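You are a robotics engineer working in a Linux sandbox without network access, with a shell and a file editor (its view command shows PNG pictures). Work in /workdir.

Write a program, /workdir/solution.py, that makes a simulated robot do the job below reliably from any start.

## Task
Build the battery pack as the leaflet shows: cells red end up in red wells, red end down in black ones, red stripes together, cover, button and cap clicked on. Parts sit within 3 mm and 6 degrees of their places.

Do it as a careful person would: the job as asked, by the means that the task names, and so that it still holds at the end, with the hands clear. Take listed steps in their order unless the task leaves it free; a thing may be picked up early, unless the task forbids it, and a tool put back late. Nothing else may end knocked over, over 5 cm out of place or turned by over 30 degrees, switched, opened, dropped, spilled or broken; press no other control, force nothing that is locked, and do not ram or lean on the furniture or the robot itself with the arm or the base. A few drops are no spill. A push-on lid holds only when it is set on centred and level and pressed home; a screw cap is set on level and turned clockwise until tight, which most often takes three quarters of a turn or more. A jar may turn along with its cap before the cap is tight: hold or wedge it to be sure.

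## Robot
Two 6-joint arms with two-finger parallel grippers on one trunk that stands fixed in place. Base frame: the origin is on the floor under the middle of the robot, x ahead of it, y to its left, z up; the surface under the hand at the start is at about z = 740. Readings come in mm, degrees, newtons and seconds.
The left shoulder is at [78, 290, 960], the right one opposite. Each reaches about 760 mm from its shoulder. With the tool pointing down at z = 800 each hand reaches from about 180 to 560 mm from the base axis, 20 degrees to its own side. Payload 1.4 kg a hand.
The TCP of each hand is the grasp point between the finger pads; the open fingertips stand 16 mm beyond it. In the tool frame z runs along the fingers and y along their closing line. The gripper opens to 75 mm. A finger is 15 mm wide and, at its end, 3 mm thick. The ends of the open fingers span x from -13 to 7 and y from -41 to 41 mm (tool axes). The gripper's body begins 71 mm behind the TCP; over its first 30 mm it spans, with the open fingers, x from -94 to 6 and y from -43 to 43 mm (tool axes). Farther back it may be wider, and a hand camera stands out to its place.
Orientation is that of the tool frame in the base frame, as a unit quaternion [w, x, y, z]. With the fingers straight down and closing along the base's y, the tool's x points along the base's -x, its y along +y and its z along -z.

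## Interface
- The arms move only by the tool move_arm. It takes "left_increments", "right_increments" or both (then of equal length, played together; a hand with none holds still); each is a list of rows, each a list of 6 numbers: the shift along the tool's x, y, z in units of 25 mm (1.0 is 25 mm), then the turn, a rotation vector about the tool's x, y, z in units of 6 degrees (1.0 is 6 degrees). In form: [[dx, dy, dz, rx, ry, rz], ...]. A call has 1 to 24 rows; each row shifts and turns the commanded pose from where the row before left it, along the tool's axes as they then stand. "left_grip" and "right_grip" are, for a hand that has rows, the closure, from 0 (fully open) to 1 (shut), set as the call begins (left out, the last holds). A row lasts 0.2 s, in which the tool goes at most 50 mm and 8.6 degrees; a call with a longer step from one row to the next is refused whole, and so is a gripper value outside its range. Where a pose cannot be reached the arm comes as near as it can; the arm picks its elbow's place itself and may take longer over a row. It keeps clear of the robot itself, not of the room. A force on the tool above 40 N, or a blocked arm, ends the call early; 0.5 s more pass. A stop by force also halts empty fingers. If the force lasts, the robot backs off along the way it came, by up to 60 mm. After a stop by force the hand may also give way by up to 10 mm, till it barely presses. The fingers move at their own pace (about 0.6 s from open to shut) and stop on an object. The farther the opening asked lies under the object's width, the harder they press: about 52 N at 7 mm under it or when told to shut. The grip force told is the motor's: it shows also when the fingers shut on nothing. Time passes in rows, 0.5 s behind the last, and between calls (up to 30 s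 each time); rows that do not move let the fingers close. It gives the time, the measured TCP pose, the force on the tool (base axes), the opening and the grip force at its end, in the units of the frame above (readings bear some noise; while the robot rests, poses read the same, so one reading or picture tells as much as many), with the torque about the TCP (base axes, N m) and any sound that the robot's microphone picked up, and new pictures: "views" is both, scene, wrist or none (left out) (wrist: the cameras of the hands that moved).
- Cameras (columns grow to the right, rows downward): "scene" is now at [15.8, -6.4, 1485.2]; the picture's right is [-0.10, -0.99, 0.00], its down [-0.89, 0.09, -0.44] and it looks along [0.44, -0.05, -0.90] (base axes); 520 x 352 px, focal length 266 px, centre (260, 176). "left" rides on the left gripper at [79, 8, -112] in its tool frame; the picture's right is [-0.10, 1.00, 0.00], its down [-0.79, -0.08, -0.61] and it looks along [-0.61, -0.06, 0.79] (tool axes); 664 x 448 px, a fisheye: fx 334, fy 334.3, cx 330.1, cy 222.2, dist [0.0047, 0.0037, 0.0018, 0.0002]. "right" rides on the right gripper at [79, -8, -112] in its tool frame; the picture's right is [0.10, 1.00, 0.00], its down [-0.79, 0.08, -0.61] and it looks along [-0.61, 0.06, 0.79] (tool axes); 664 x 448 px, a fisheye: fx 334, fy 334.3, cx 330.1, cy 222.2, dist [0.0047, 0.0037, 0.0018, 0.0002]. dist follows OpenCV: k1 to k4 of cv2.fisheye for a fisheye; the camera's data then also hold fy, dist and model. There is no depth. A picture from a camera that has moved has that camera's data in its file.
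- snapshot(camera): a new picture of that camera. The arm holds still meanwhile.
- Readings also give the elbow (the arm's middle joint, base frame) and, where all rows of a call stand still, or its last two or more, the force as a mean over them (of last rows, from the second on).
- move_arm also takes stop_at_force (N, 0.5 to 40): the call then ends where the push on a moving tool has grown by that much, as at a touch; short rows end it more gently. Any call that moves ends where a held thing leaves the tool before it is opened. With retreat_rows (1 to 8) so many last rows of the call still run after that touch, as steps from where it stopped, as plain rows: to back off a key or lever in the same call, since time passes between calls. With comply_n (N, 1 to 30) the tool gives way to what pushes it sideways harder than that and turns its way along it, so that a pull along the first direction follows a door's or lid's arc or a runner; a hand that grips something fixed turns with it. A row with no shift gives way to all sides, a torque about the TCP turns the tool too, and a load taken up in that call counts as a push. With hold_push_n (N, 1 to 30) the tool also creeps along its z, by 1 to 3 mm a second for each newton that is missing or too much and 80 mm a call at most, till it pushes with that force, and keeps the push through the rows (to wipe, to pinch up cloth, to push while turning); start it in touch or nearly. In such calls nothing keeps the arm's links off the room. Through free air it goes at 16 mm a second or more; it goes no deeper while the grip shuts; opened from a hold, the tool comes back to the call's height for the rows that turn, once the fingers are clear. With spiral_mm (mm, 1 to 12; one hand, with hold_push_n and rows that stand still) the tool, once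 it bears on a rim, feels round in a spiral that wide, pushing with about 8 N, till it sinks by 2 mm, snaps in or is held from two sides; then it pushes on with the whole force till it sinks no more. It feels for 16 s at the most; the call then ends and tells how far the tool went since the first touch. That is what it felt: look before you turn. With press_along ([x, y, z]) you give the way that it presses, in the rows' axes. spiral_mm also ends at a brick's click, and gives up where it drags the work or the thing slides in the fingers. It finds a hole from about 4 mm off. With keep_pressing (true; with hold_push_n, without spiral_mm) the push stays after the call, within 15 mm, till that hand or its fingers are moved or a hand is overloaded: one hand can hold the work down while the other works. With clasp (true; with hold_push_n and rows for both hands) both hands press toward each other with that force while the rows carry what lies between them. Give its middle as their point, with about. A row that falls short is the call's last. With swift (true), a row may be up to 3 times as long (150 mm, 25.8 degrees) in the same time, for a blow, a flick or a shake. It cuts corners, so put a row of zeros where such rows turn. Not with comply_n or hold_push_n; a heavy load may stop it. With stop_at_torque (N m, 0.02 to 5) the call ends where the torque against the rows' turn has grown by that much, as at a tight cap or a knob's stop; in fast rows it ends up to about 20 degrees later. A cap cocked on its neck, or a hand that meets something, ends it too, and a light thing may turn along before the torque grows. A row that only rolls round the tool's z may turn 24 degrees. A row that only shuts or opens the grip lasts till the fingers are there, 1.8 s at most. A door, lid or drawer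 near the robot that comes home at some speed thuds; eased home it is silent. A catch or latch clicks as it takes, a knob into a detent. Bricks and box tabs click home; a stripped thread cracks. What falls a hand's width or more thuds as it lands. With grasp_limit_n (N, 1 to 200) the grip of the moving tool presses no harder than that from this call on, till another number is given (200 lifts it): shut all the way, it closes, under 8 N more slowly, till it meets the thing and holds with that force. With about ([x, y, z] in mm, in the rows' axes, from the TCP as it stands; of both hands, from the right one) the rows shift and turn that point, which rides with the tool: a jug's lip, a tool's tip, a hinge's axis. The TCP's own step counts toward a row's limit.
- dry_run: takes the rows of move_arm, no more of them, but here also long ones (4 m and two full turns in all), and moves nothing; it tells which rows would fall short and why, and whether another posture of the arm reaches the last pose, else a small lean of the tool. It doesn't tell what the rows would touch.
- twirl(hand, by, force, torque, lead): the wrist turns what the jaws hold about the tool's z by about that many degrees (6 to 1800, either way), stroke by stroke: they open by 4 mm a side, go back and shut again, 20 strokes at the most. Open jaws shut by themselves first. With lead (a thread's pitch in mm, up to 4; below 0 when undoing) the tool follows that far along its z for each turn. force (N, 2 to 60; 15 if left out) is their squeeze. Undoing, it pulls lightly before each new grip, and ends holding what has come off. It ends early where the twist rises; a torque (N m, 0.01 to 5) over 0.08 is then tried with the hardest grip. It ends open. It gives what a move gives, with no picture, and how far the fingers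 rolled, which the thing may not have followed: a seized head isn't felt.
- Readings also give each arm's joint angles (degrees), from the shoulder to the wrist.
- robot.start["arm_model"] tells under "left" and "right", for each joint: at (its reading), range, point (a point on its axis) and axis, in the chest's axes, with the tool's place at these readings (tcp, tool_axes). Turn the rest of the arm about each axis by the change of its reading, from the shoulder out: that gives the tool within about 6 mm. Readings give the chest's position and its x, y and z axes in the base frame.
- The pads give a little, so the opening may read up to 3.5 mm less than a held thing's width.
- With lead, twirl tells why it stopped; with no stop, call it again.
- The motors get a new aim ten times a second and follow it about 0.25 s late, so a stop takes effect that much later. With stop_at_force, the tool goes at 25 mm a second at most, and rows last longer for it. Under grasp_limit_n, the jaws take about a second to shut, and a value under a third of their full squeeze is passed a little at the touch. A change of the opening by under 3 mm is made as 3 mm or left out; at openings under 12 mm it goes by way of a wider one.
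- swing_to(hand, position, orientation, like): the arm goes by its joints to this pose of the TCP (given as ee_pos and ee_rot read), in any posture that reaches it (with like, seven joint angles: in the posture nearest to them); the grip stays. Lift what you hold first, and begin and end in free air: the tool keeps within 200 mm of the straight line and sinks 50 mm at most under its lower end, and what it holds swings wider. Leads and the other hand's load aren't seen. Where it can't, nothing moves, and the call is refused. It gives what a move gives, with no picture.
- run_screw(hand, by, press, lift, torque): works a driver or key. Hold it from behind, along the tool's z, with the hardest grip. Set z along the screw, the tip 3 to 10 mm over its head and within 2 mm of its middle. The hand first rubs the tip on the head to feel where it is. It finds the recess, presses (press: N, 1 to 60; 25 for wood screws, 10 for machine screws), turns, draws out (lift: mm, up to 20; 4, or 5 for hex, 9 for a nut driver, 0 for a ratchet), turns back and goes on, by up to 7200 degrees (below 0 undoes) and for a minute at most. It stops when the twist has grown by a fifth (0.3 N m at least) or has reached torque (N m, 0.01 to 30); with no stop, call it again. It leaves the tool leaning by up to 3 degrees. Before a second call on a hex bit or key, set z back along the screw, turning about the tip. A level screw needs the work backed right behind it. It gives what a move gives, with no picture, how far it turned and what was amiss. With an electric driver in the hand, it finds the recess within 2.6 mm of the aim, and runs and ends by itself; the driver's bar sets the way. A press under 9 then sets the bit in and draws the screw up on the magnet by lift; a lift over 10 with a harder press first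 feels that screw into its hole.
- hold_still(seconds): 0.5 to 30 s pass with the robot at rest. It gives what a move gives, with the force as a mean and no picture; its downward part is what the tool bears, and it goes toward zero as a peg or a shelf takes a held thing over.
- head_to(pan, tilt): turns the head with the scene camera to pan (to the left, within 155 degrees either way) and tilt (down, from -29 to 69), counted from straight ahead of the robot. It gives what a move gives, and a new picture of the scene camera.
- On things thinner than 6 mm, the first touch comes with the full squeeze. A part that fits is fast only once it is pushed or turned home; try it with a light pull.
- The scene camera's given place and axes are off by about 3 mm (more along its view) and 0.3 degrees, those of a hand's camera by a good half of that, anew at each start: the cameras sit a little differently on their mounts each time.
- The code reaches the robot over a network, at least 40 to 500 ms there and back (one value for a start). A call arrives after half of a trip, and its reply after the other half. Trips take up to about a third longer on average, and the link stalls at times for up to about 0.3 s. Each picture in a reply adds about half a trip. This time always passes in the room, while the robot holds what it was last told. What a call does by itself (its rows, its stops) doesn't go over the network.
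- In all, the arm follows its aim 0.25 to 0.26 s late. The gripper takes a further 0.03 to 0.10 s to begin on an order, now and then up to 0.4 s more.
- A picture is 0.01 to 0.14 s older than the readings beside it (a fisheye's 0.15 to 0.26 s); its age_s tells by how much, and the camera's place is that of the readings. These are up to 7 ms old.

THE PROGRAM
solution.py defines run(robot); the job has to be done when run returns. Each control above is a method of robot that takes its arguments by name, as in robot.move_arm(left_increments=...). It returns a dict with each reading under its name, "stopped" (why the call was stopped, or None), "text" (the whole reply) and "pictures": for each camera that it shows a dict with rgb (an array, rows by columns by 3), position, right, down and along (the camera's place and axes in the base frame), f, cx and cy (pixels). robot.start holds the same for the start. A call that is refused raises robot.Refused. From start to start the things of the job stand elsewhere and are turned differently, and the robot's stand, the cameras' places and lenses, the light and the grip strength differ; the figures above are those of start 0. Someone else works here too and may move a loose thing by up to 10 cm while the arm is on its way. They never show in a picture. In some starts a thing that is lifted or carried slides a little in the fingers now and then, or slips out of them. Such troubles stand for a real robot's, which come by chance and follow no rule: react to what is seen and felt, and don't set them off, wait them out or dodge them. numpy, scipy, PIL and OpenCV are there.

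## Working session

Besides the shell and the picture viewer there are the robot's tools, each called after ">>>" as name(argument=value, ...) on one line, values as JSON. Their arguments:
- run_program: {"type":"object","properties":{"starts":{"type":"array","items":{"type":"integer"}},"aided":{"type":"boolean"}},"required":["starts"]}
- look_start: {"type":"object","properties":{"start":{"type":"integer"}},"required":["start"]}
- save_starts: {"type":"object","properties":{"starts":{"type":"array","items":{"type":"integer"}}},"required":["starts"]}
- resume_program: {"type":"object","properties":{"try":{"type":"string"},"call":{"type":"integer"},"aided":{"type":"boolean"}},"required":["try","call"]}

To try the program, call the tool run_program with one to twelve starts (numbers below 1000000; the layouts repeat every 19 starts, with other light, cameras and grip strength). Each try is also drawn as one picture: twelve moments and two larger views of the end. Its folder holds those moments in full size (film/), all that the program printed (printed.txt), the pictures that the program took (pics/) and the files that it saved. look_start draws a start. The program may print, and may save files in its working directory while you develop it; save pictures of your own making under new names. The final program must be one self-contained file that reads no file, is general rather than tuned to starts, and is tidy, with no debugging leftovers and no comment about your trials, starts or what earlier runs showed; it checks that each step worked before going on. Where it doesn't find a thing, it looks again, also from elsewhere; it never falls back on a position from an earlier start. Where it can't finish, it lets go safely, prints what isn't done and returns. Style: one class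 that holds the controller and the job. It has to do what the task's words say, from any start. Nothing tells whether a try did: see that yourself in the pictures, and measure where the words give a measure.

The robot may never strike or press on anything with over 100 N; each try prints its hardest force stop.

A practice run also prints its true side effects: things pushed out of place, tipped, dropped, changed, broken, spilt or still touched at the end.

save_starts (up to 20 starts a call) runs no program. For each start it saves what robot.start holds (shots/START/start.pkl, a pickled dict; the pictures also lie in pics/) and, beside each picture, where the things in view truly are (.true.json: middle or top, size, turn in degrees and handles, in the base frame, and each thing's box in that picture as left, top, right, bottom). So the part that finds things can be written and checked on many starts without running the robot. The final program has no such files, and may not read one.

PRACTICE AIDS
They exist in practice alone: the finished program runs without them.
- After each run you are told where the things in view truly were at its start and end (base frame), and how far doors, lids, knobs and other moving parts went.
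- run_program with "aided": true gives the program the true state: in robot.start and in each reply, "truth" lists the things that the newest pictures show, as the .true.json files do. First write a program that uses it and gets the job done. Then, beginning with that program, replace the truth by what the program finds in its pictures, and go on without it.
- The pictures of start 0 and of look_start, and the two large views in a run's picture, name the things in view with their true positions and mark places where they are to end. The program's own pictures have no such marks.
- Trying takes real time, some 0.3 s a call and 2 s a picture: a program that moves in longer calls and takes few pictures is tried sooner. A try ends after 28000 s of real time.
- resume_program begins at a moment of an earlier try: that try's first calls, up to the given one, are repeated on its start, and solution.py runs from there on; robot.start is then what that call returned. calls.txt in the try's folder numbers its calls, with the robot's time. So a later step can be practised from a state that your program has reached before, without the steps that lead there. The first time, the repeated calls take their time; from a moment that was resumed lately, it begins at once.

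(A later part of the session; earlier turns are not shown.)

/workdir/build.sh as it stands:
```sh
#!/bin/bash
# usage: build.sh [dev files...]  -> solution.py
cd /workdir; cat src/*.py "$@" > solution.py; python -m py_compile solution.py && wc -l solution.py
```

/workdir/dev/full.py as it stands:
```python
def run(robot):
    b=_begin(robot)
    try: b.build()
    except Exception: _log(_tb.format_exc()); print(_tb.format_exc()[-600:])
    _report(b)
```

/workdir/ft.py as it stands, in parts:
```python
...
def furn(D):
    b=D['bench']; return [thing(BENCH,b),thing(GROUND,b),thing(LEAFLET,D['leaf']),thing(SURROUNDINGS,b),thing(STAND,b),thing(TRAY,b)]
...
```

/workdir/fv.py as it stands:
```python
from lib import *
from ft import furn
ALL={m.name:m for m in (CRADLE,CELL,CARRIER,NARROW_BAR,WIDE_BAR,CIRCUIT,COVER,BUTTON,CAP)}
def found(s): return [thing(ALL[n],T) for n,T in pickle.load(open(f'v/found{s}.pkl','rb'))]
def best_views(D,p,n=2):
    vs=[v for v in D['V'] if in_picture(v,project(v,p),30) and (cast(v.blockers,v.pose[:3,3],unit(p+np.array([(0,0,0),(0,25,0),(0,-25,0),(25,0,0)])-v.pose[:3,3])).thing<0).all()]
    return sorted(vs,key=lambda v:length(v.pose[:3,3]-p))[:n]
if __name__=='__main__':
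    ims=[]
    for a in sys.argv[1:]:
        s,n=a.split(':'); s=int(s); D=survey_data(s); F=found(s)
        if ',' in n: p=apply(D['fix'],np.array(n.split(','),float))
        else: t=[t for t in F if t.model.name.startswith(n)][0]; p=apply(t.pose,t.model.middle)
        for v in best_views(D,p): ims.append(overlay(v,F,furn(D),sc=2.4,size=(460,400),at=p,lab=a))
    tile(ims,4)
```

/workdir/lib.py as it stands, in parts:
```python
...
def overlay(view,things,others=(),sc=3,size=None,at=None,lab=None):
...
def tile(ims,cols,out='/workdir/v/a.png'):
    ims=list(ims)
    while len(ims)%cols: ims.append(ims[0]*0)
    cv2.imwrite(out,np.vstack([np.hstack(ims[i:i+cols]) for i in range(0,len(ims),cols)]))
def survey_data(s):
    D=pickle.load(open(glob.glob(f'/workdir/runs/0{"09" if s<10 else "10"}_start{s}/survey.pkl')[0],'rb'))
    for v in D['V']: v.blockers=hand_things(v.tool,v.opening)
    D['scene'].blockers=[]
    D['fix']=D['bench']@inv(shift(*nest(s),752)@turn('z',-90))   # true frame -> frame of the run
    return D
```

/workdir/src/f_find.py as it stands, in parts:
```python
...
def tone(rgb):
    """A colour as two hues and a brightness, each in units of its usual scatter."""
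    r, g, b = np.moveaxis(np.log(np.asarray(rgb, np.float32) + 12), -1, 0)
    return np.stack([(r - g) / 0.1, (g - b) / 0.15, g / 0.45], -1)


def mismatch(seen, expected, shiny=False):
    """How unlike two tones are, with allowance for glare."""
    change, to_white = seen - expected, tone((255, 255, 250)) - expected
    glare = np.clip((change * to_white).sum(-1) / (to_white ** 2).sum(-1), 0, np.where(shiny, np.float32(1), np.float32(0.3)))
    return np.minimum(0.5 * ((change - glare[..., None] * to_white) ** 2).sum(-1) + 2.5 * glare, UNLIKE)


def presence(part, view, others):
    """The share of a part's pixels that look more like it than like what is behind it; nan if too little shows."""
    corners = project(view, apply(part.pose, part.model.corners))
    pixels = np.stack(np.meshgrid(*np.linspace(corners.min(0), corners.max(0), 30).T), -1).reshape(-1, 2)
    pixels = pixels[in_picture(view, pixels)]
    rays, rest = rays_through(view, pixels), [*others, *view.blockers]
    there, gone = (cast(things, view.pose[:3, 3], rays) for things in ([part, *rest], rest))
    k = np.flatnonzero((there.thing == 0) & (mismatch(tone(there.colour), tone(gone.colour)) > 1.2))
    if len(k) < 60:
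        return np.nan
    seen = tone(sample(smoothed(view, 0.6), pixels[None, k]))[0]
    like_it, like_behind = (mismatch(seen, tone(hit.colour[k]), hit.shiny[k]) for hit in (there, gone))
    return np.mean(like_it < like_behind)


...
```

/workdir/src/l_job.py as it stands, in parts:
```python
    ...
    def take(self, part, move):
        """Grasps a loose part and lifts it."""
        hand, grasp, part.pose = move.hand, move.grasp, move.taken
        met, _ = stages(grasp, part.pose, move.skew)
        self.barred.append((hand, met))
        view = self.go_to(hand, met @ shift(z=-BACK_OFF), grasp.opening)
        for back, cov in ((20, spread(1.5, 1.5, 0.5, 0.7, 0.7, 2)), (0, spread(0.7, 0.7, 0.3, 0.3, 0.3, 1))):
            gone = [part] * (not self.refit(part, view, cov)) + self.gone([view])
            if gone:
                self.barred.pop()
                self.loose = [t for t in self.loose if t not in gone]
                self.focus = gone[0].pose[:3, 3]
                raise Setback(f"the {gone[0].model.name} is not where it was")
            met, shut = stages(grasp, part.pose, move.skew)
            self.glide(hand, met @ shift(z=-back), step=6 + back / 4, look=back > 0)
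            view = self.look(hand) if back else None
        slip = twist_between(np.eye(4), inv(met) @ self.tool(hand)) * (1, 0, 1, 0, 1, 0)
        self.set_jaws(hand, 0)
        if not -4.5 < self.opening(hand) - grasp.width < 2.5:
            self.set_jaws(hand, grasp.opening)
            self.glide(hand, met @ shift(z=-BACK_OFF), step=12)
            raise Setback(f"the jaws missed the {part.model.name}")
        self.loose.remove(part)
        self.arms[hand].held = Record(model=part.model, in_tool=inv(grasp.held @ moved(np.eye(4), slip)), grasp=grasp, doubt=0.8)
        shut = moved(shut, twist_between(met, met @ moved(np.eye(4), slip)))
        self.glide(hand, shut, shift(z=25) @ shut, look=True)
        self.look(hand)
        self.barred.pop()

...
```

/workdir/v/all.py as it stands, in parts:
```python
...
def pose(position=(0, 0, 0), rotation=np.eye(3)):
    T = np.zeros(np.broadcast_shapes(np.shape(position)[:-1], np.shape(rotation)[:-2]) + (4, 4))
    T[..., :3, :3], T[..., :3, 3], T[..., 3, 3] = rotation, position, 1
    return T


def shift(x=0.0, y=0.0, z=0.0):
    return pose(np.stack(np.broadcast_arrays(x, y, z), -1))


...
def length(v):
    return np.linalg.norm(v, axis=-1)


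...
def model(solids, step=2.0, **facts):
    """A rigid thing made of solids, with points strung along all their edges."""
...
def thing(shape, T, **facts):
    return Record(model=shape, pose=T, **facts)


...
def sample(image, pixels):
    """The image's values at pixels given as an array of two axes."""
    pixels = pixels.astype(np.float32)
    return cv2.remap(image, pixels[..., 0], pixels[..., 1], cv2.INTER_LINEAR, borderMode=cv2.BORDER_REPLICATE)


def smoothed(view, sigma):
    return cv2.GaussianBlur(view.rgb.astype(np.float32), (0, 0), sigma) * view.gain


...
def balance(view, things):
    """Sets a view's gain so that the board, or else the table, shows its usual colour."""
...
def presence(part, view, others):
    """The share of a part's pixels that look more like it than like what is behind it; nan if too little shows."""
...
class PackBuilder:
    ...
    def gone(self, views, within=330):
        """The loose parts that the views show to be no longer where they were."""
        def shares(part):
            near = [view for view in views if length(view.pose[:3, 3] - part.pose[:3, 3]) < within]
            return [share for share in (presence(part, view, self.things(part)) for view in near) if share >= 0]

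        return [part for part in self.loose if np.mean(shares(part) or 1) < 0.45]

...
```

```bash
cd /workdir; cat > t.py <<'E'
from fv import *
ims=[]
for s in (0,3,7,10,15):
    D=survey_data(s); loose=found(s); fur=furn(D)
    for v in D['V']: balance(v,fur+loose)
    for p in loose:
        o=fur+[t for t in loose if t is not p]
        for v in D['V']:
            if 'bar' in p.model.name and length(v.pose[:3,3]-p.pose[:3,3])<330:
                r=presence(p,v,o)
                if r>=0: ims.append(overlay(v,[],sc=3,size=(180,160),at=p.pose[:3,3],lab='%d %.2f z%.1f'%(s,r,p.pose[2,3]-D['bench'][2,3])))
tile(ims,6)
E
python t.py
```

```text
(no output)
```

View /workdir/v/a.png

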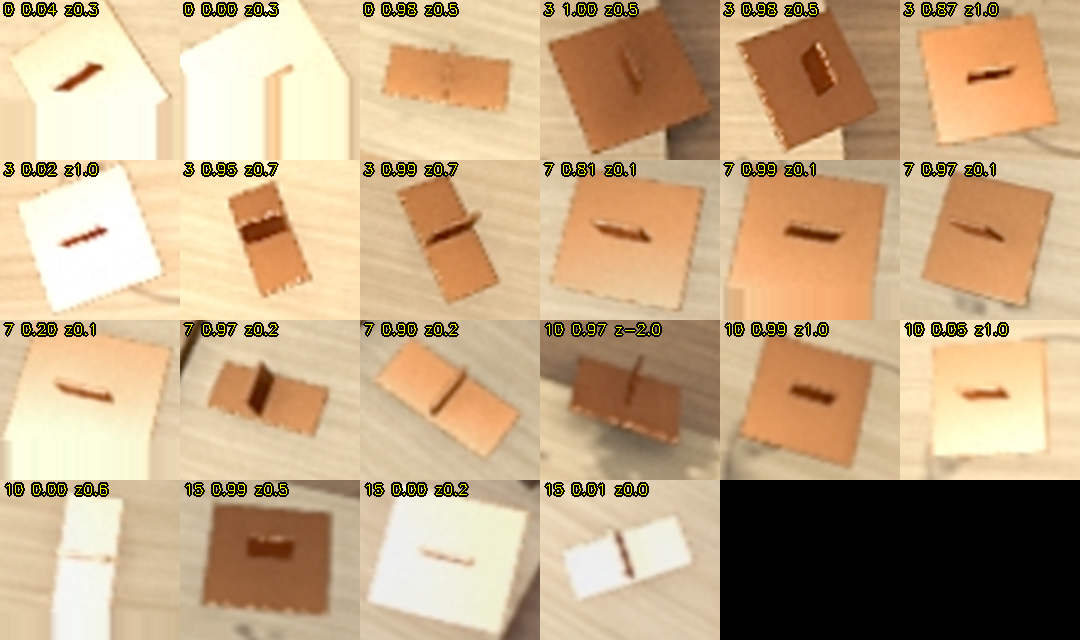

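```bash
cd /workdir; python - <<'E'
s=open('src/f_find.py').read()
a='''    k = np.flatnonzero((there.thing == 0) & (mismatch(tone(there.colour), tone(gone.colour)) > 1.2))
    if len(k) < 60:
        return np.nan
    seen = tone(sample(smoothed(view, 0.6), pixels[None, k]))[0]
    like_it, like_behind = (mismatch(seen, tone(hit.colour[k]), hit.shiny[k]) for hit in (there, gone))
    return np.mean(like_it < like_behind)
'''
b='''    seen = tone(smoothed(view, 0.6)[tuple(pixels.round().astype(int).T[::-1])])
    unlike_it, unlike_behind = (mismatch(seen, tone(hit.colour), hit.shiny) for hit in (there, gone))
    may_glare = there.shiny & (unlike_behind <= unlike_it) & (unlike_it < 3.5)
    telling = (there.thing == 0) & (mismatch(tone(there.colour), tone(gone.colour)) > 1.2) & ~may_glare
    return np.mean((unlike_it < unlike_behind)[telling]) if telling.sum() > 60 else np.nan
'''
assert a in s; open('src/f_find.py','w').write(s.replace(a,b))
s=open('src/l_job.py').read()
s=s.replace("            if gone:\n                self.barred.pop()\n","            if gone:\n"); open('src/l_job.py','w').write(s)
E
cat > t.py <<'E'
from fv import *
import collections
R=collections.defaultdict(list); A=collections.defaultdict(list); t0=time.time(); n=0
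for s in (0,3,7,10,15):
    D=survey_data(s); loose=found(s); fur=furn(D)
    for v in D['V']: balance(v,fur+loose)
    for p in loose:
        o=fur+[t for t in loose if t is not p]
        for v in D['V']:
            if length(v.pose[:3,3]-p.pose[:3,3])<330:
                R[p.model.name].append(presence(p,v,o)); n+=2
                A[p.model.name].append(presence(thing(p.model,shift(45,40)@p.pose),v,o+[p]))
for k in R:
    r=np.array(R[k]); a=np.array(A[k]); print(k,len(r),np.isnan(r).sum(),'there',(100*np.nanpercentile(r,[0,5,25,50])).round(),'absent',np.isnan(a).sum(),(100*np.nanpercentile(a,[50,75,95,100])).round())
E
python t.py; ./build.sh dev/log.py dev/full.py
```

```text
cover 8 0 there [92. 92. 94. 96.] absent 0 [ 2.  6.  9. 10.]
circuit board 25 10 there [84. 84. 85. 87.] absent 6 [0. 0. 0. 1.]
cradle 12 1 there [74. 78. 84. 86.] absent 1 [0. 1. 2. 2.]
cell 216 100 there [59. 68. 78. 84.] absent 73 [0. 0. 3. 4.]
contact carrier 8 0 there [94. 94. 95. 96.] absent 0 [0. 1. 2. 3.]
cap 12 6 there [94. 95. 97. 99.] absent 5 [0. 0. 0. 0.]
wide bus bar 22 12 there [ 96.  97.  99. 100.] absent 22 [nan nan nan nan]
narrow bus bar 9 4 there [ 94.  95.  99. 100.] absent 9 [nan nan nan nan]
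button 13 6 there [90. 91. 96. 97.] absent 5 [0. 0. 0. 0.]
1814 solution.py
numpy/lib/_nanfunctions_impl.py:1406: RuntimeWarning: All-NaN slice encountered
  return _nanquantile_unchecked(
```

>>> run_program(starts=[0,4,10,1], aided=true)

```text
start 0: the program ran to its end; ended at 1019 s after 377 calls; force stops 0; side effects: none; picture: runs/014_start0/film.png
truly, at the start (base frame, mm): cell cradle middle [415.0, 82.0, 764.0], turned -69.0 degrees; lithium cell middle [243.0, 83.0, 784.0], turned -112.0 degrees; lithium cell middle [338.0, 84.0, 784.0], turned -90.0 degrees; lithium cell middle [284.0, 134.0, 784.0], turned -90.0 degrees; lithium cell middle [338.0, 134.0, 784.0], turned -90.0 degrees; lithium cell middle [284.0, 184.0, 784.0], turned -90.0 degrees; lithium cell middle [338.0, 184.0, 784.0], turned -90.0 degrees; lithium cell middle [284.0, 234.0, 784.0], turned -90.0 degrees; lithium cell middle [392.0, 232.0, 784.0], turned 177.0 degrees; lithium cell middle [279.0, 322.0, 784.0], turned -103.0 degrees; lithium cell middle [338.0, 284.0, 784.0], turned -90.0 degrees; contact carrier middle [368.0, -423.0, 767.0], turned 94.0 degrees; narrow bus bar middle [454.0, -124.0, 759.0], turned -172.0 degrees; wide bus bar middle [529.0, -396.0, 747.0], turned -144.0 degrees; wide bus bar middle [359.0, -297.0, 759.0], turned -54.0 degrees; circuit board middle [271.0, -221.0, 770.0], turned -90.0 degrees
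truly, at the end (base frame, mm): cell cradle middle [385.0, -56.0, 767.0], turned -90.0 degrees; lithium cell middle [396.0, -34.0, 789.0], turned -67.0 degrees; lithium cell middle [396.0, -56.0, 789.0], turned -64.0 degrees; lithium cell middle [375.0, -99.0, 789.0], turned -69.0 degrees; lithium cell middle [396.0, -13.0, 789.0], turned -165.0 degrees; lithium cell middle [375.0, -34.0, 789.0], turned -120.0 degrees; lithium cell middle [374.0, -56.0, 789.0], turned 134.0 degrees; lithium cell middle [375.0, -13.0, 789.0], turned -158.0 degrees; lithium cell middle [375.0, -77.0, 789.0], turned -134.0 degrees; contact carrier middle [386.0, -56.0, 828.0], turned -89.0 degrees; narrow bus bar middle [386.0, -14.0, 831.0], turned -89.0 degrees; wide bus bar middle [385.0, -88.0, 831.0], turned 91.0 degrees; circuit board middle [386.0, -56.0, 847.0], turned -89.0 degrees; pack cover middle [386.0, -55.0, 811.0], turned -89.0 degrees; latch button middle [386.0, -97.0, 858.0], turned 92.0 degrees; terminal cap middle [386.0, -44.0, 855.0], turned 91.0 degrees
the button is not where it was
the button does not go in
the button does not go in

start 4: the program ran to its end; ended at 893 s after 307 calls; force stops 0; side effects: none; picture: runs/014_start4/film.png
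truly, at the start (base frame, mm): cell cradle middle [464.0, -22.0, 764.0], turned -77.0 degrees; lithium cell middle [284.0, 84.0, 784.0], turned -90.0 degrees; lithium cell middle [338.0, 84.0, 784.0], turned -90.0 degrees; lithium cell middle [284.0, 134.0, 784.0], turned -90.0 degrees; lithium cell middle [366.0, 129.0, 784.0], turned -63.0 degrees; lithium cell middle [284.0, 184.0, 784.0], turned -90.0 degrees; lithium cell middle [338.0, 184.0, 784.0], turned -90.0 degrees; lithium cell middle [284.0, 234.0, 784.0], turned -90.0 degrees; lithium cell middle [422.0, 231.0, 784.0], turned -28.0 degrees; lithium cell middle [288.0, 370.0, 772.0], turned 131.0 degrees; lithium cell middle [338.0, 284.0, 784.0], turned -90.0 degrees; contact carrier middle [354.0, -439.0, 767.0], turned -88.0 degrees; narrow bus bar middle [533.0, -295.0, 747.0], turned 91.0 degrees; wide bus bar middle [291.0, -120.0, 759.0], turned -159.0 degrees; wide bus bar middle [465.0, -184.0, 759.0], turned -91.0 degrees; circuit board middle [271.0, -221.0, 770.0], turned -90.0 degrees
truly, at the end (base frame, mm): cell cradle middle [385.0, -56.0, 767.0], turned -90.0 degrees; lithium cell middle [395.0, -77.0, 789.0], turned -146.0 degrees; lithium cell middle [395.0, -34.0, 789.0], turned -145.0 degrees; lithium cell middle [374.0, -99.0, 789.0], turned -101.0 degrees; lithium cell middle [374.0, -13.0, 789.0], turned -121.0 degrees; lithium cell middle [395.0, -13.0, 789.0], turned -167.0 degrees; lithium cell middle [374.0, -34.0, 789.0], turned -120.0 degrees; lithium cell middle [396.0, -56.0, 789.0], turned -107.0 degrees; lithium cell middle [374.0, -56.0, 789.0], turned 61.0 degrees; lithium cell middle [374.0, -77.0, 789.0], turned -146.0 degrees; contact carrier middle [385.0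, -56.0, 828.0], turned -89.0 degrees; wide bus bar middle [384.0, -45.0, 831.0], turned -89.0 degrees; wide bus bar middle [384.0, -88.0, 831.0], turned 91.0 degrees; circuit board middle [385.0, -56.0, 847.0], turned -89.0 degrees; pack cover middle [386.0, -56.0, 811.0], turned -90.0 degrees; latch button middle [386.0, -98.0, 857.0], turned 90.0 degrees
the cell is not to be seen in its place
the jaws missed the button

start 10: the program ran to its end; ended at 644 s after 258 calls; force stops 0; side effects: pack bar2 is still touched; picture: runs/014_start10/film.png
truly, at the start (base frame, mm): cell cradle middle [450.0, 338.0, 764.0], turned -15.0 degrees; lithium cell middle [246.0, 221.0, 784.0], turned 151.0 degrees; lithium cell middle [338.0, 234.0, 784.0], turned -90.0 degrees; lithium cell middle [284.0, 284.0, 784.0], turned -90.0 degrees; lithium cell middle [338.0, 284.0, 784.0], turned -90.0 degrees; lithium cell middle [284.0, 334.0, 784.0], turned -90.0 degrees; lithium cell middle [338.0, 334.0, 784.0], turned -90.0 degrees; lithium cell middle [284.0, 384.0, 784.0], turned -90.0 degrees; lithium cell middle [338.0, 384.0, 784.0], turned -90.0 degrees; lithium cell middle [250.0, 466.0, 784.0], turned -95.0 degrees; lithium cell middle [338.0, 434.0, 784.0], turned -90.0 degrees; contact carrier middle [530.0, -202.0, 761.0], turned -102.0 degrees; narrow bus bar middle [362.0, -245.0, 759.0], turned -89.0 degrees; wide bus bar middle [300.0, -242.0, 759.0], turned 95.0 degrees; wide bus bar middle [509.0, -34.0, 755.0], turned -177.0 degrees; circuit board middle [271.0, -71.0, 770.0], turned -90.0 degrees
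truly, at the end (base frame, mm): cell cradle middle [387.0, 94.0, 767.0], turned -90.0 degrees; lithium cell middle [398.0, 51.0, 789.0], turned 146.0 degrees; lithium cell middle [376.0, 115.0, 789.0], turned -124.0 degrees; lithium cell middle [376.0, 51.0, 789.0], turned -79.0 degrees; lithium cell middle [376.0, 137.0, 789.0], turned -146.0 degrees; lithium cell middle [376.0, 72.0, 789.0], turned -148.0 degrees; lithium cell middle [376.0, 94.0, 789.0], turned 169.0 degrees; contact carrier middle [387.0, 93.0, 830.0], turned -90.0 degrees; narrow bus bar middle [386.0, 137.0, 831.0], turned -89.0 degrees; wide bus bar middle [386.0, 106.0, 832.0], turned 91.0 degrees; wide bus bar middle [387.0, 61.0, 836.0], turned 90.0 degrees; circuit board middle [271.0, -71.0, 770.0], turned -90.0 degrees; pack cover middle [451.0, -221.0, 796.0], turned -90.0 degrees; latch button middle [245.0, -179.0, 760.0], turned -168.0 degrees; terminal cap middle [282.0, -366.0, 746.0], turned -146.0 degrees; pack bottom shell middle [386.0, 94.0, 759.0], turned -90.0 degrees
the narrow bus bar is not where it was
the arm did not get there
the wide bus bar does not go in
ost recent call last):
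  File "solution.py", line 1812, in run
    try: b.build()
         ~~~~~~~^^
  File "solution.py", line 1713, in build
    self.install(seat)
    ~~~~~~~~~~~~^^^^^^
  File "solution.py", line 1758, in g
    r=f(*a,**k)
  File "solution.py", line 1694, in install
    self.recover()
    ~~~~~~~~~~~~^^
  File "solution.py", line 1684, in recover
    self.put_aside(hand)
    ~~~~~~~~~~~~~~^^^^^^
  File "solution.py", line 1606, in put_aside
    raise Stuck(f"there is no room to set the {held.model.name} down")
<run_path>.Stuck: there is no room to set the wide bus bar down

start 1: the program ran to its end; ended at 142 s after 68 calls; force stops 0; side effects: none; picture: runs/014_start1/film.png
truly, at the start (base frame, mm): cell cradle middle [189.0, 378.0, 759.0], turned 90.0 degrees; lithium cell middle [188.0, 138.0, 772.0], turned -107.0 degrees; lithium cell middle [338.0, 184.0, 784.0], turned -90.0 degrees; lithium cell middle [284.0, 234.0, 784.0], turned -90.0 degrees; lithium cell middle [338.0, 234.0, 784.0], turned -90.0 degrees; lithium cell middle [284.0, 284.0, 784.0], turned -90.0 degrees; lithium cell middle [418.0, 289.0, 784.0], turned 145.0 degrees; lithium cell middle [284.0, 334.0, 784.0], turned -90.0 degrees; lithium cell middle [338.0, 334.0, 784.0], turned -90.0 degrees; lithium cell middle [284.0, 429.0, 784.0], turned -138.0 degrees; lithium cell middle [338.0, 384.0, 784.0], turned -90.0 degrees; contact carrier middle [466.0, -209.0, 767.0], turned 18.0 degrees; narrow bus bar middle [344.0, -338.0, 759.0], turned -168.0 degrees; wide bus bar middle [331.0, -273.0, 759.0], turned -1.0 degrees; wide bus bar middle [338.0, -185.0, 759.0], turned 31.0 degrees; circuit board middle [271.0, -121.0, 770.0], turned -90.0 degrees
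truly, at the end (base frame, mm): cell cradle middle [189.0, 378.0, 759.0], turned 90.0 degrees; lithium cell middle [188.0, 138.0, 772.0], turned -107.0 degrees; lithium cell middle [338.0, 184.0, 784.0], turned -90.0 degrees; lithium cell middle [284.0, 234.0, 784.0], turned -90.0 degrees; lithium cell middle [338.0, 234.0, 784.0], turned -90.0 degrees; lithium cell middle [284.0, 284.0, 784.0], turned -90.0 degrees; lithium cell middle [418.0, 289.0, 784.0], turned 145.0 degrees; lithium cell middle [284.0, 334.0, 784.0], turned -90.0 degrees; lithium cell middle [338.0, 334.0, 784.0], turned -90.0 degrees; lithium cell middle [284.0, 429.0, 784.0], turned -138.0 degrees; lithium cell middle [338.0, 384.0, 784.0], turned -90.0 degrees; contact carrier middle [466.0, -209.0, 767.0], turned 18.0 degrees; narrow bus bar middle [344.0, -338.0, 759.0], turned -168.0 degrees; wide bus bar middle [331.0, -273.0, 759.0], turned -1.0 degrees; wide bus bar middle [338.0, -185.0, 759.0], turned 31.0 degrees; circuit board middle [271.0, -121.0, 770.0], turned -90.0 degrees
the arm did not get there
the arm did not get there
the arm did not get there
the arm did not get there
the arm did not get there
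the arm did not get there
the arm did not get there
the arm did not get there
Traceback (most recent call last):
  File "solution.py", line 1812, in run
    try: b.build()
         ~~~~~~~^^
  File "solution.py", line 1713, in build
    self.install(seat)
    ~~~~~~~~~~~~^^^^^^
  File "solution.py", line 1758, in g
    r=f(*a,**k)
  File "solution.py", line 1706, in install
    raise Stuck(f"the {seat.part.name} could not be put in its place")
<run_path>.Stuck: the cradle could not be put in its place
```

```bash
cd /workdir; grep -E "==|TAKE|lower|push|SOUND|SETB|STOP|SET D|search|NOT|FAIL|END" runs/014_start0/log.txt | cut -c1-170 | sed 's/  */ /g'
```

```text
19 56s search: missing [] cpu 32
19 56s == seat 0 cradle
19 56s TAKE cradle left grasp 9 w 48 skew 0 seats True cost 3.8 [-138. 29.3 -0.1]
29 112s lower True height 0.3 off [-0.8 -0.6]
32 117s == seat 1 cell
32 117s TAKE cell right grasp 0 w 18 skew 0 seats True cost 0.3 [-138.9 -143. -0.1]
41 145s lower True height 7.3 off [-0.6 -0.9]
44 150s == seat 2 cell
44 150s TAKE cell right grasp 9 w 18 skew 0 seats True cost 0.9 [-140. -47.8 64.6]
53 173s lower True height 9.0 off [-0.4 -0.5]
56 178s == seat 3 cell
56 178s TAKE cell right grasp 3 w 18 skew 0 seats True cost 0.9 [-190. -48. -0.5]
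64 200s lower False height 22.6 off [ 4.3 -1.5]
65 204s push 5 N moved [-4.2 -0.1 -0.3 -0.3 0.9 0.1] F [1 0 7]
69 212s lower True height 7.5 off [ 2. -0.5]
72 217s == seat 4 cell
72 217s TAKE cell right grasp 9 w 18 skew 0 seats True cost 0.8 [-189.9 -101.8 64.4]
80 239s lower True height 7.9 off [-0.9 -0.1]
83 245s == seat 5 cell
83 245s TAKE cell left grasp 3 w 18 skew 0 seats True cost 0.9 [-239.9 -48.1 -0.2]
92 272s lower False height 21.6 off [-1.4 -1.3]
93 277s push 5 N moved [-1.4 -3.8 0.5 -1. 0.6 -0.1] F [ 0 -1 5]
96 283s lower True height 8.3 off [0.2 0.1]
99 288s == seat 6 cell
99 288s TAKE cell left grasp 3 w 18 skew 0 seats True cost 1.5 [-240. -102. -0.6]
107 311s lower True height 9.9 off [-0.9 -1.8]
110 317s == seat 7 cell
110 317s TAKE cell left grasp 9 w 18 skew 0 seats True cost 2.2 [-340. -48.2 64.7]
119 343s lower True height 14.9 off [ 0.5 -0.8]
122 348s == seat 8 cell
122 348s TAKE cell left grasp 3 w 18 skew 0 seats True cost 2.2 [-288. 6. 0.1]
130 372s lower False height 21.7 off [-0.3 -1.1]
131 376s push 5 N moved [ 0.9 0.9 -10. 0. -0. 0. ] F [ 4 -5 0]
132 378s lower True height 9.9 off [1.1 0.4]
135 383s == seat 9 cell
135 383s TAKE cell left grasp 9 w 18 skew 0 seats True cost 2.2 [-290. -102.1 65.1]
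143 406s lower True height 8.8 off [1.4 0.9]
146 411s == seat 10 cell
146 411s TAKE cell left grasp 3 w 18 skew 0 seats True cost 2.2 [-378.2 -106.9 0.1]
154 434s lower False height 21.9 off [-1.9 -1.2]
155 438s push 5 N moved [ 2.1 -0.4 -7.1 -0.7 -0.4 0. ] F [-2 2 0]
156 440s lower True height 7.3 off [0.9 0.3]
159 445s == seat 11 contact carrier
159 445s TAKE contact carrier right grasp 103 w 5.2 skew 0 seats True cost 6.4 [367.1 -17.7 0.1]
169 476s lower True height -0.3 off [ 0.3 -0.9]
172 481s == seat 12 narrow bus bar
172 481s TAKE narrow bus bar right grasp 6 w 1.2 skew 0 seats True cost 6.8 [68.1 68.6 -0.2]
180 504s lower True height 0.5 off [ 0.3 -1.2]
183 509s == seat 13 wide bus bar
183 509s TAKE wide bus bar right grasp 6 w 1.2 skew 0 seats True cost 8.2 [341.6 143.4 -13.1]
191 534s lower True height -0.8 off [ 0.2 -0.9]
194 539s == seat 14 wide bus bar
194 539s TAKE wide bus bar right grasp 4 w 1.2 skew 0 seats True cost 8.5 [241.2 -26.9 0.2]
204 567s lower False height 11.5 off [2.4 7.9]
205 572s push 5 N moved [-8.2 0. -7.8 -0.1 2.2 0.2] F [0 0 0]
208 577s lower True height 0.6 off [-1.1 -0.7]
211 583s == seat 15 circuit board
211 583s TAKE circuit board right grasp 7 w 25.3 skew 0 seats True cost 3.3 [ 165. -115.2 9. ]
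219 603s lower True height 0.6 off [ 0.3 -0.2]
222 608s == seat 16 cover
222 608s TAKE cover right grasp 7 w 57 skew 0 seats True cost 1.9 [314.8 65.1 0.6]
234 647s lower True height 2.8 off [ 1.1 -0. ]
235 651s push 30 N moved [-0.8 0.9 -1.1 -0.2 0.2 0.2] F [2 2 4]
238 657s == seat 17 button
238 657s TAKE button right grasp 6 w 23.9 skew 0 seats True cost 4.2 [ 417.2 -120. -12. ]
240 666s refit BUTTON 0.09/112/0.96 [-2.2 7. -0.2 -0. 0. 0.3] NOT SHOWN
240 666s SETBACK the button is not where it was
242 672s search: missing [] cpu 1
242 672s TAKE button right grasp 6 w 23.9 skew 0 seats True cost 3.9 [ 451.5 -174.6 -11. ]
251 699s lower False height 4.1 off [ 0.4 -0.1]
252 703s push 5 N moved [-0.1 -0.1 0. -0. 0.2 0.1] F [1 0 4]
255 710s lower False height 3.1 off [-0.6 0.2]
256 714s push 5 N moved [-1.3 1. -0.3 0.2 0.4 0.1] F [ 0 -1 5]
257 716s lower False height 3.2 off [-0.6 -0.3]
260 722s lower False height 7.5 off [-0.8 3.5]
261 726s push 5 N moved [-3.5 0.4 -4. 0.1 0.9 -0.1] F [-3 -2 3]
264 732s lower False height 6.6 off [-0.9 -0.8]
265 736s push 5 N moved [-0.4 -0.5 -2.9 -0.2 0.2 -0. ] F [ 0 -1 4]
268 741s lower False height 3.2 off [-0.4 0.4]
269 745s push 5 N moved [-1.6 2. -0.3 0.4 0.4 0.3] F [1 1 6]
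270 747s lower False height 3.2 off [-0.6 -0.1]
273 753s lower False height 7.4 off [-1.9 2.9]
274 757s push 5 N moved [-2.6 -0.7 -3.7 -0.1 0.6 -0. ] F [-1 -2 4]
277 763s lower False height 3.3 off [-0.7 -0.2]
278 766s push 5 N moved [-1. 0.7 -0.5 0.2 0.2 0.3] F [-1 -1 4]
279 768s lower False height 3.1 off [-0.6 -0. ]
282 775s lower False height 7.7 off [1.1 2.7]
283 779s push 5 N moved [-3.6 1.2 -3.5 0.9 0.6 0.1] F [-2 -2 1]
284 780s SETBACK the button does not go in
284 780s SET DOWN [218.8 -12.2 0. ] [0. 0. 1.]
290 794s TAKE button right grasp 4 w 23.9 skew 0 seats True cost 4.2 [219.4 -11.7 -0.2]
298 816s lower False height 4.2 off [ 1. -0.2]
299 820s push 5 N moved [-0.7 -0.2 -0.1 0.2 0.2 -0.1] F [-2 -2 4]
302 828s lower False height 7.1 off [1.8 0. ]
303 832s push 5 N moved [-0.5 2.4 -1.8 0.5 0.4 0.2] F [1 2 5]
306 838s lower False height 8.2 off [0.7 0.6]
307 842s push 5 N moved [-1.6 1.3 -2.6 0.4 0.7 0.2] F [0 0 3]
310 848s lower False height 4.8 off [-0.2 0.2]
311 852s push 5 N moved [-0.5 -0.3 -0. 0.2 0.3 0.3] F [-1 -2 4]
314 858s lower False height 4.6 off [-0.2 0.4]
315 862s push 5 N moved [-1. 0.3 -0.4 0.3 0.6 0.3] F [-1 -2 6]
318 868s lower False height 9.7 off [0.3 3.9]
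319 872s push 5 N moved [-3.9 -6. -1. -1.4 1. 0. ] F [ 2 -1 4]
322 878s lower False height 4.2 off [-0.3 0.2]
323 882s push 5 N moved [-0.6 -0.6 0.3 0.3 0.2 0. ] F [2 2 7]
326 890s lower False height 8.3 off [3.9 1.9]
327 894s push 5 N moved [ 3.3 0.7 0.1 0.4 -0.3 0.2] F [-2 0 2]
328 895s SETBACK the button does not go in
328 895s SET DOWN [110.8 83.8 0. ] [0. 0. 1.]
333 907s TAKE button right grasp 20 w 16.1 skew 0 seats True cost 5.3 [111.6 84.8 -0.3]
341 931s lower False height 2.6 off [-0.7 0.1]
342 935s push 5 N moved [-1. 0.4 -0.3 -0.1 0.2 0.1] F [-1 -1 4]
343 936s lower False height 2.3 off [-0.2 0.5]
346 943s lower False height 5.7 off [0.6 1.3]
347 946s push 5 N moved [-1.4 0.6 -2.8 0.1 0.6 0.1] F [4 2 4]
348 948s lower False height 2.1 off [-0.4 0.4]
351 954s lower False height 5.1 off [0.2 0.6]
352 958s push 5 N moved [-1.1 0.6 -2.2 -0. 0.3 0.1] F [4 1 4]
353 960s lower False height 2.2 off [-0.3 0.4]
356 966s lower False height 4.5 off [-1.1 -0.6]
357 970s push 5 N moved [ 1.3 -0.8 -2. 0. -0.2 -0.1] F [5 2 3]
358 972s lower True height 1.1 off [-0.8 0.8]
359 976s push 30 N moved [ 0.5 -1.4 -0.2 0.1 -0. -0. ] F [ 0 -1 3]
362 981s == seat 18 cap
362 981s TAKE cap right grasp 7 w 34 skew 0 seats True cost 2.3 [121. 0.2 -0.2]
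371 1005s lower True height 1.2 off [-0.3 0.1]
372 1009s push 30 N moved [ 0.3 -0.7 -1. 0. 0.2 0.1] F [-1 0 1]
377 1019s END with 19 parts
```

View /workdir/runs/014_start0/film.png

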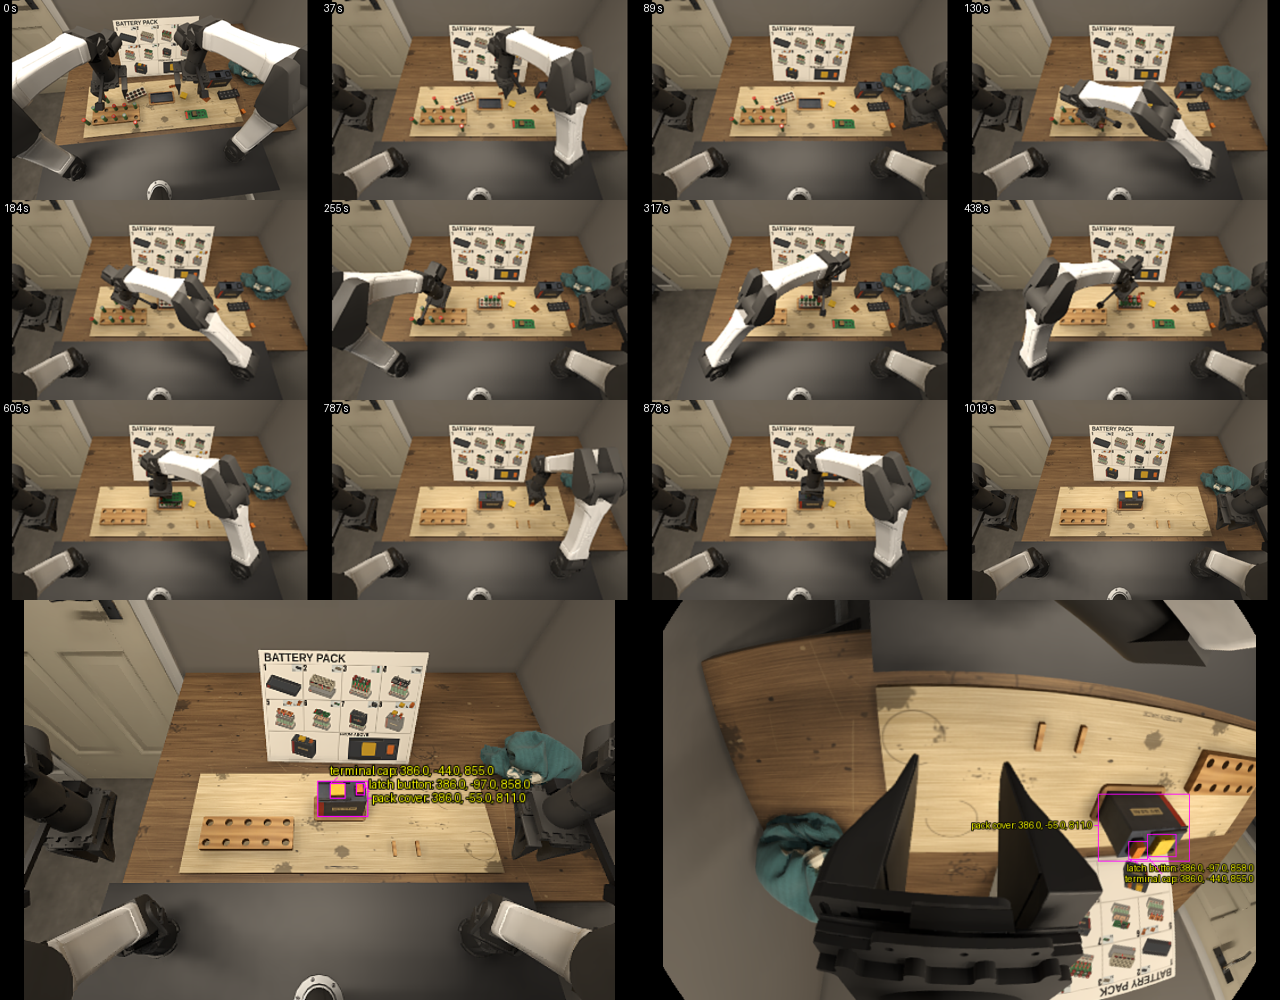

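```bash
cd /workdir
f() { grep -E "==|TAKE|lower|push|SOUND|SETB|STOP|SET D|search|NOT|FAIL|END" $1 | grep -v "== seat" | cut -c1-170 | sed 's/  */ /g'; }; f runs/014_start4/log.txt | tail -n 52; sed -n '/^ *2[23][0-9] /p' runs/014_start0/log.txt | sed 's/  */ /g' | tail -38; grep -v move_arm runs/014_start0/calls.txt | head; sed -n 232,238p runs/014_start0/calls.txt
```

```text
115 352s TAKE cell right grasp 3 w 18 skew 0 seats True cost 1.1 [-184.9 -20.4 -0.2]
124 382s lower False height 21.8 off [0.8 0.2]
125 386s push 5 N moved [-1.1 -0.9 -6.5 -0.3 0.3 -0.1] F [ 3 1 -1]
126 388s lower True height 7.9 off [-0.1 -1.3]
129 394s TAKE cell left grasp 9 w 18 skew 0 seats True cost 2.2 [-340.1 -48.1 64.7]
138 421s lower False height 21.5 off [-0.5 -1.6]
139 426s push 5 N moved [ 0.3 -1.1 -10.6 0.1 -0.3 0. ] F [-1 3 0]
140 427s lower True height 10.3 off [1.8 0.8]
143 433s TAKE cell left grasp 3 w 18 skew 0 seats True cost 2.2 [-426.1 -97.9 -11.9]
151 459s lower True height 6.5 off [1. 0.6]
154 465s TAKE cell left grasp 9 w 18 skew 0 seats True cost 2.2 [-290. -102. 65.]
162 490s lower False height 21.3 off [-1.1 -0.9]
163 494s push 5 N moved [ 0.9 -0.4 -8.1 -0.1 -0.3 0. ] F [ 2 -3 1]
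164 496s lower True height 7.3 off [1.5 0.8]
167 501s TAKE cell left grasp 3 w 18 skew 0 seats True cost 2.2 [-240. -101.9 -0.5]
175 525s lower False height 20.9 off [ 0.4 -1.6]
176 529s push 5 N moved [ 0.6 0.1 -11.1 0. 0.1 0.1] F [ 2 -3 0]
177 531s lower True height 5.4 off [2.8 2.5]
180 536s TAKE contact carrier right grasp 7 w 47.6 skew 0 seats True cost 3.8 [383.4 -31.8 -0.1]
189 566s lower True height -0.3 off [0.5 0.6]
192 571s TAKE narrow bus bar right grasp 6 w 1.2 skew -16 seats True cost 9.6 [239.1 148. -12.3]
200 596s lower False height 11.9 off [ 0.8 -3.2]
201 600s push 5 N moved [-6.7 1. -9.1 -0.2 1.3 0.1] F [3 4 1]
204 606s lower False height 2.2 off [-1.8 -1.4]
205 610s push 5 N moved [-1.6 0.3 -3.2 -0.6 0.1 0.2] F [-2 -4 2]
206 612s lower True height -0.8 off [ 0. -0.1]
209 617s TAKE wide bus bar right grasp 4 w 1.2 skew 0 seats True cost 7.1 [ 64.2 -94.9 0.1]
218 644s lower False height 3.0 off [ 0.7 -2.3]
219 648s push 5 N moved [-0.7 -0.7 -2.5 -0.3 -0.1 0.1] F [1 1 2]
220 650s lower True height 0.2 off [-1.5 -0. ]
223 656s TAKE wide bus bar right grasp 7 w 1.2 skew 0 seats True cost 7.6 [128.1 79.7 -0.2]
233 689s lower False height 10.6 off [ 3.6 -6.4]
234 693s push 5 N moved [-6.9 2.9 -7.1 0.4 1.3 0.1] F [-2 0 1]
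237 700s lower False height 2.6 off [-2.1 -3.2]
238 704s push 5 N moved [-9.8 0.7 -0.1 -0.1 1.6 -0.2] F [-1 0 4]
241 710s lower False height 2.8 off [ 1.2 -0. ]
242 714s push 5 N moved [-1.9 2.4 -2.3 0.2 -0. 0.2] F [3 2 2]
243 716s lower True height -0.4 off [-0.5 -0.7]
246 722s TAKE circuit board right grasp 7 w 25.3 skew 0 seats True cost 3.3 [ 165.1 -115. 9. ]
254 744s lower True height 0.5 off [-0.1 -0.6]
257 749s TAKE cover right grasp 7 w 57 skew 0 seats True cost 1.8 [314.9 65.8 -0.1]
269 790s lower True height 2.1 off [ 0.2 -1.5]
270 794s push 30 N moved [ 0.5 1.5 -0.7 0.2 -0.4 -0. ] F [2 2 2]
273 800s TAKE button right grasp 2 w 23.9 skew 0 seats True cost 8.9 [85.1 12.4 -0.1]
279 814s SETBACK the jaws missed the button
279 814s TAKE button right grasp 3 w 23.9 skew 0 seats True cost 9.2 [84.8 12.2 0.4]
288 842s lower True height 1.0 off [-0.9 -0.1]
289 846s push 30 N moved [-0.5 0. -1.5 -0.6 0.1 -0.3] F [ 1 -1 2]
292 852s TAKE cap right grasp 6 w 34 skew 0 seats True cost 2.1 [176.1 19. 0.4]
301 878s lower True height 3.2 off [-0.6 -0.5]
302 882s push 30 N moved [-0.4 0.5 -1.1 -0.3 -0.2 0.2] F [-1 -1 3]
307 893s END with 19 parts
222 608s look r 0.37/456 jump [ 0.8 -1.1 -0.5] 
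222 608s refit CIRCUIT 0.81/498/0.94 [ 1.3 -2. 0.5 0. 0. -0.9] 
222 608s == seat 16 cover
222 608s TAKE cover right grasp 7 w 57 skew 0 seats True cost 1.9 [314.8 65.1 0.6]
223 613s look r 0.91/55 jump [-0.5 0.4 -0.1] 
223 613s refit COVER 0.69/755/0.96 [-0.3 -0.3 0.4 -0.4 -0.1 0.1] 
224 615s glide miss [-1.8 -1.2 -1.9] F [ 0 -1 1]
224 615s look r 0.90/52 jump [ 0.2 -1.8 -0.1] 
224 615s refit COVER 0.71/774/0.96 [ 0.3 0.1 -0.1 -0.2 -0.1 -0. ] 
225 618s glide miss [-0.3 -0.8 -2.2] F [0 0 2]
226 619s jaws 0.0 -> 56.4, 52 N
227 622s glide miss [-2.1 -0.1 -2.8] F [ 1 0 -2]
227 622s look r 0.95/39 jump [-0.3 0.6 -0.4] held 0.65/0.86 [-0.8 0. -1.9 0.1 0. 0.1]
227 622s INSERT 16
228 627s look r 0.70/100 jump [-0.5 2.5 0.8] held 0.64/0.82 [-0.8 0. -1.9 0.1 -0. 0.1]
228 627s refit TRAY 0.68/38/nan [ 0.9 0.3 0. -0. 0. -0.8] 
229 630s glide miss [ 0.2 -0.5 -2. ] F [0 1 0]
229 630s look r 0.79/81 jump [-0.2 -0. -0.2] held 0.63/0.81 [-0.8 0.1 -1.9 0.1 -0. 0.1]
229 630s refit TRAY 0.81/36/nan [ 0.7 -0.2 0. -0. 0. -0.6] 
230 633s glide miss [-0.3 -0.4 -3.2] F [ 0 0 -1]
230 633s look r 0.70/101 jump [ 0.3 -0.7 -0. ] held 0.65/0.82 [-0.7 0.1 -1.8 0.1 0.1 0.1]
231 637s glide miss [-1.2 -0.6 -4.5] F [ 0 0 -1]
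231 637s look r 0.62/110 jump [ 1. -0.9 -0.2] held 0.63/0.80 [-0.7 0.1 -1.8 0. 0.1 0.1]
232 640s glide miss [-0.7 -0.4 -3.9] F [ 0 -1 0]
232 640s look r 0.67/112 jump [ 0.9 -0.5 -0.4] held 0.63/0.79 [-0.7 0.1 -1.8 0. 0.1 0.1]
233 644s glide miss [ 0.3 -0.6 -0.3] F [1 1 3]
233 644s look r 0.76/99 jump [-0. 0.3 0.5] held 0.62/0.80 [-0.7 0.1 -1.8 0. 0.1 0.1]
234 647s glide miss [-0.1 -1. 5.7] F [1 1 5]
234 647s look r 0.71/103 jump [ 0.1 -0. 0.1] held 0.61/0.82 [-0.7 0.1 -1.8 0.1 0.1 0.1]
234 647s lower True height 2.8 off [ 1.1 -0. ]
235 651s push 30 N moved [-0.8 0.9 -1.1 -0.2 0.2 0.2] F [2 2 4]
235 651s look r 0.76/105 jump [ 1.2 0.4 -0.1] held 0.63/0.80 [-0.5 0.1 -1.8 0.1 0.2 0.1]
237 655s jaws 65.0 -> 65.5, 0 N
238 657s glide miss [ 0.1 -0.6 -1.6] F [-1 0 0]
238 657s look r 0.45/381 jump [-2.2 -0.2 -0.1] 
238 657s refit COVER 0.75/717/0.96 [-0.5 -0.8 1.8 -0.4 -0.1 0.3] 
238 657s == seat 17 button
238 657s TAKE button right grasp 6 w 23.9 skew 0 seats True cost 4.2 [ 417.2 -120. -12. ]
2 3.4 s swing_to
3 4.4 s swing_to
4 5.7 s head_to
232 640.5 s move_arm
233 644.2 s move_arm
234 647.0 s move_arm
235 651.0 s move_arm
236 653.4 s move_arm
237 654.9 s move_arm
238 657.1 s move_arm
```

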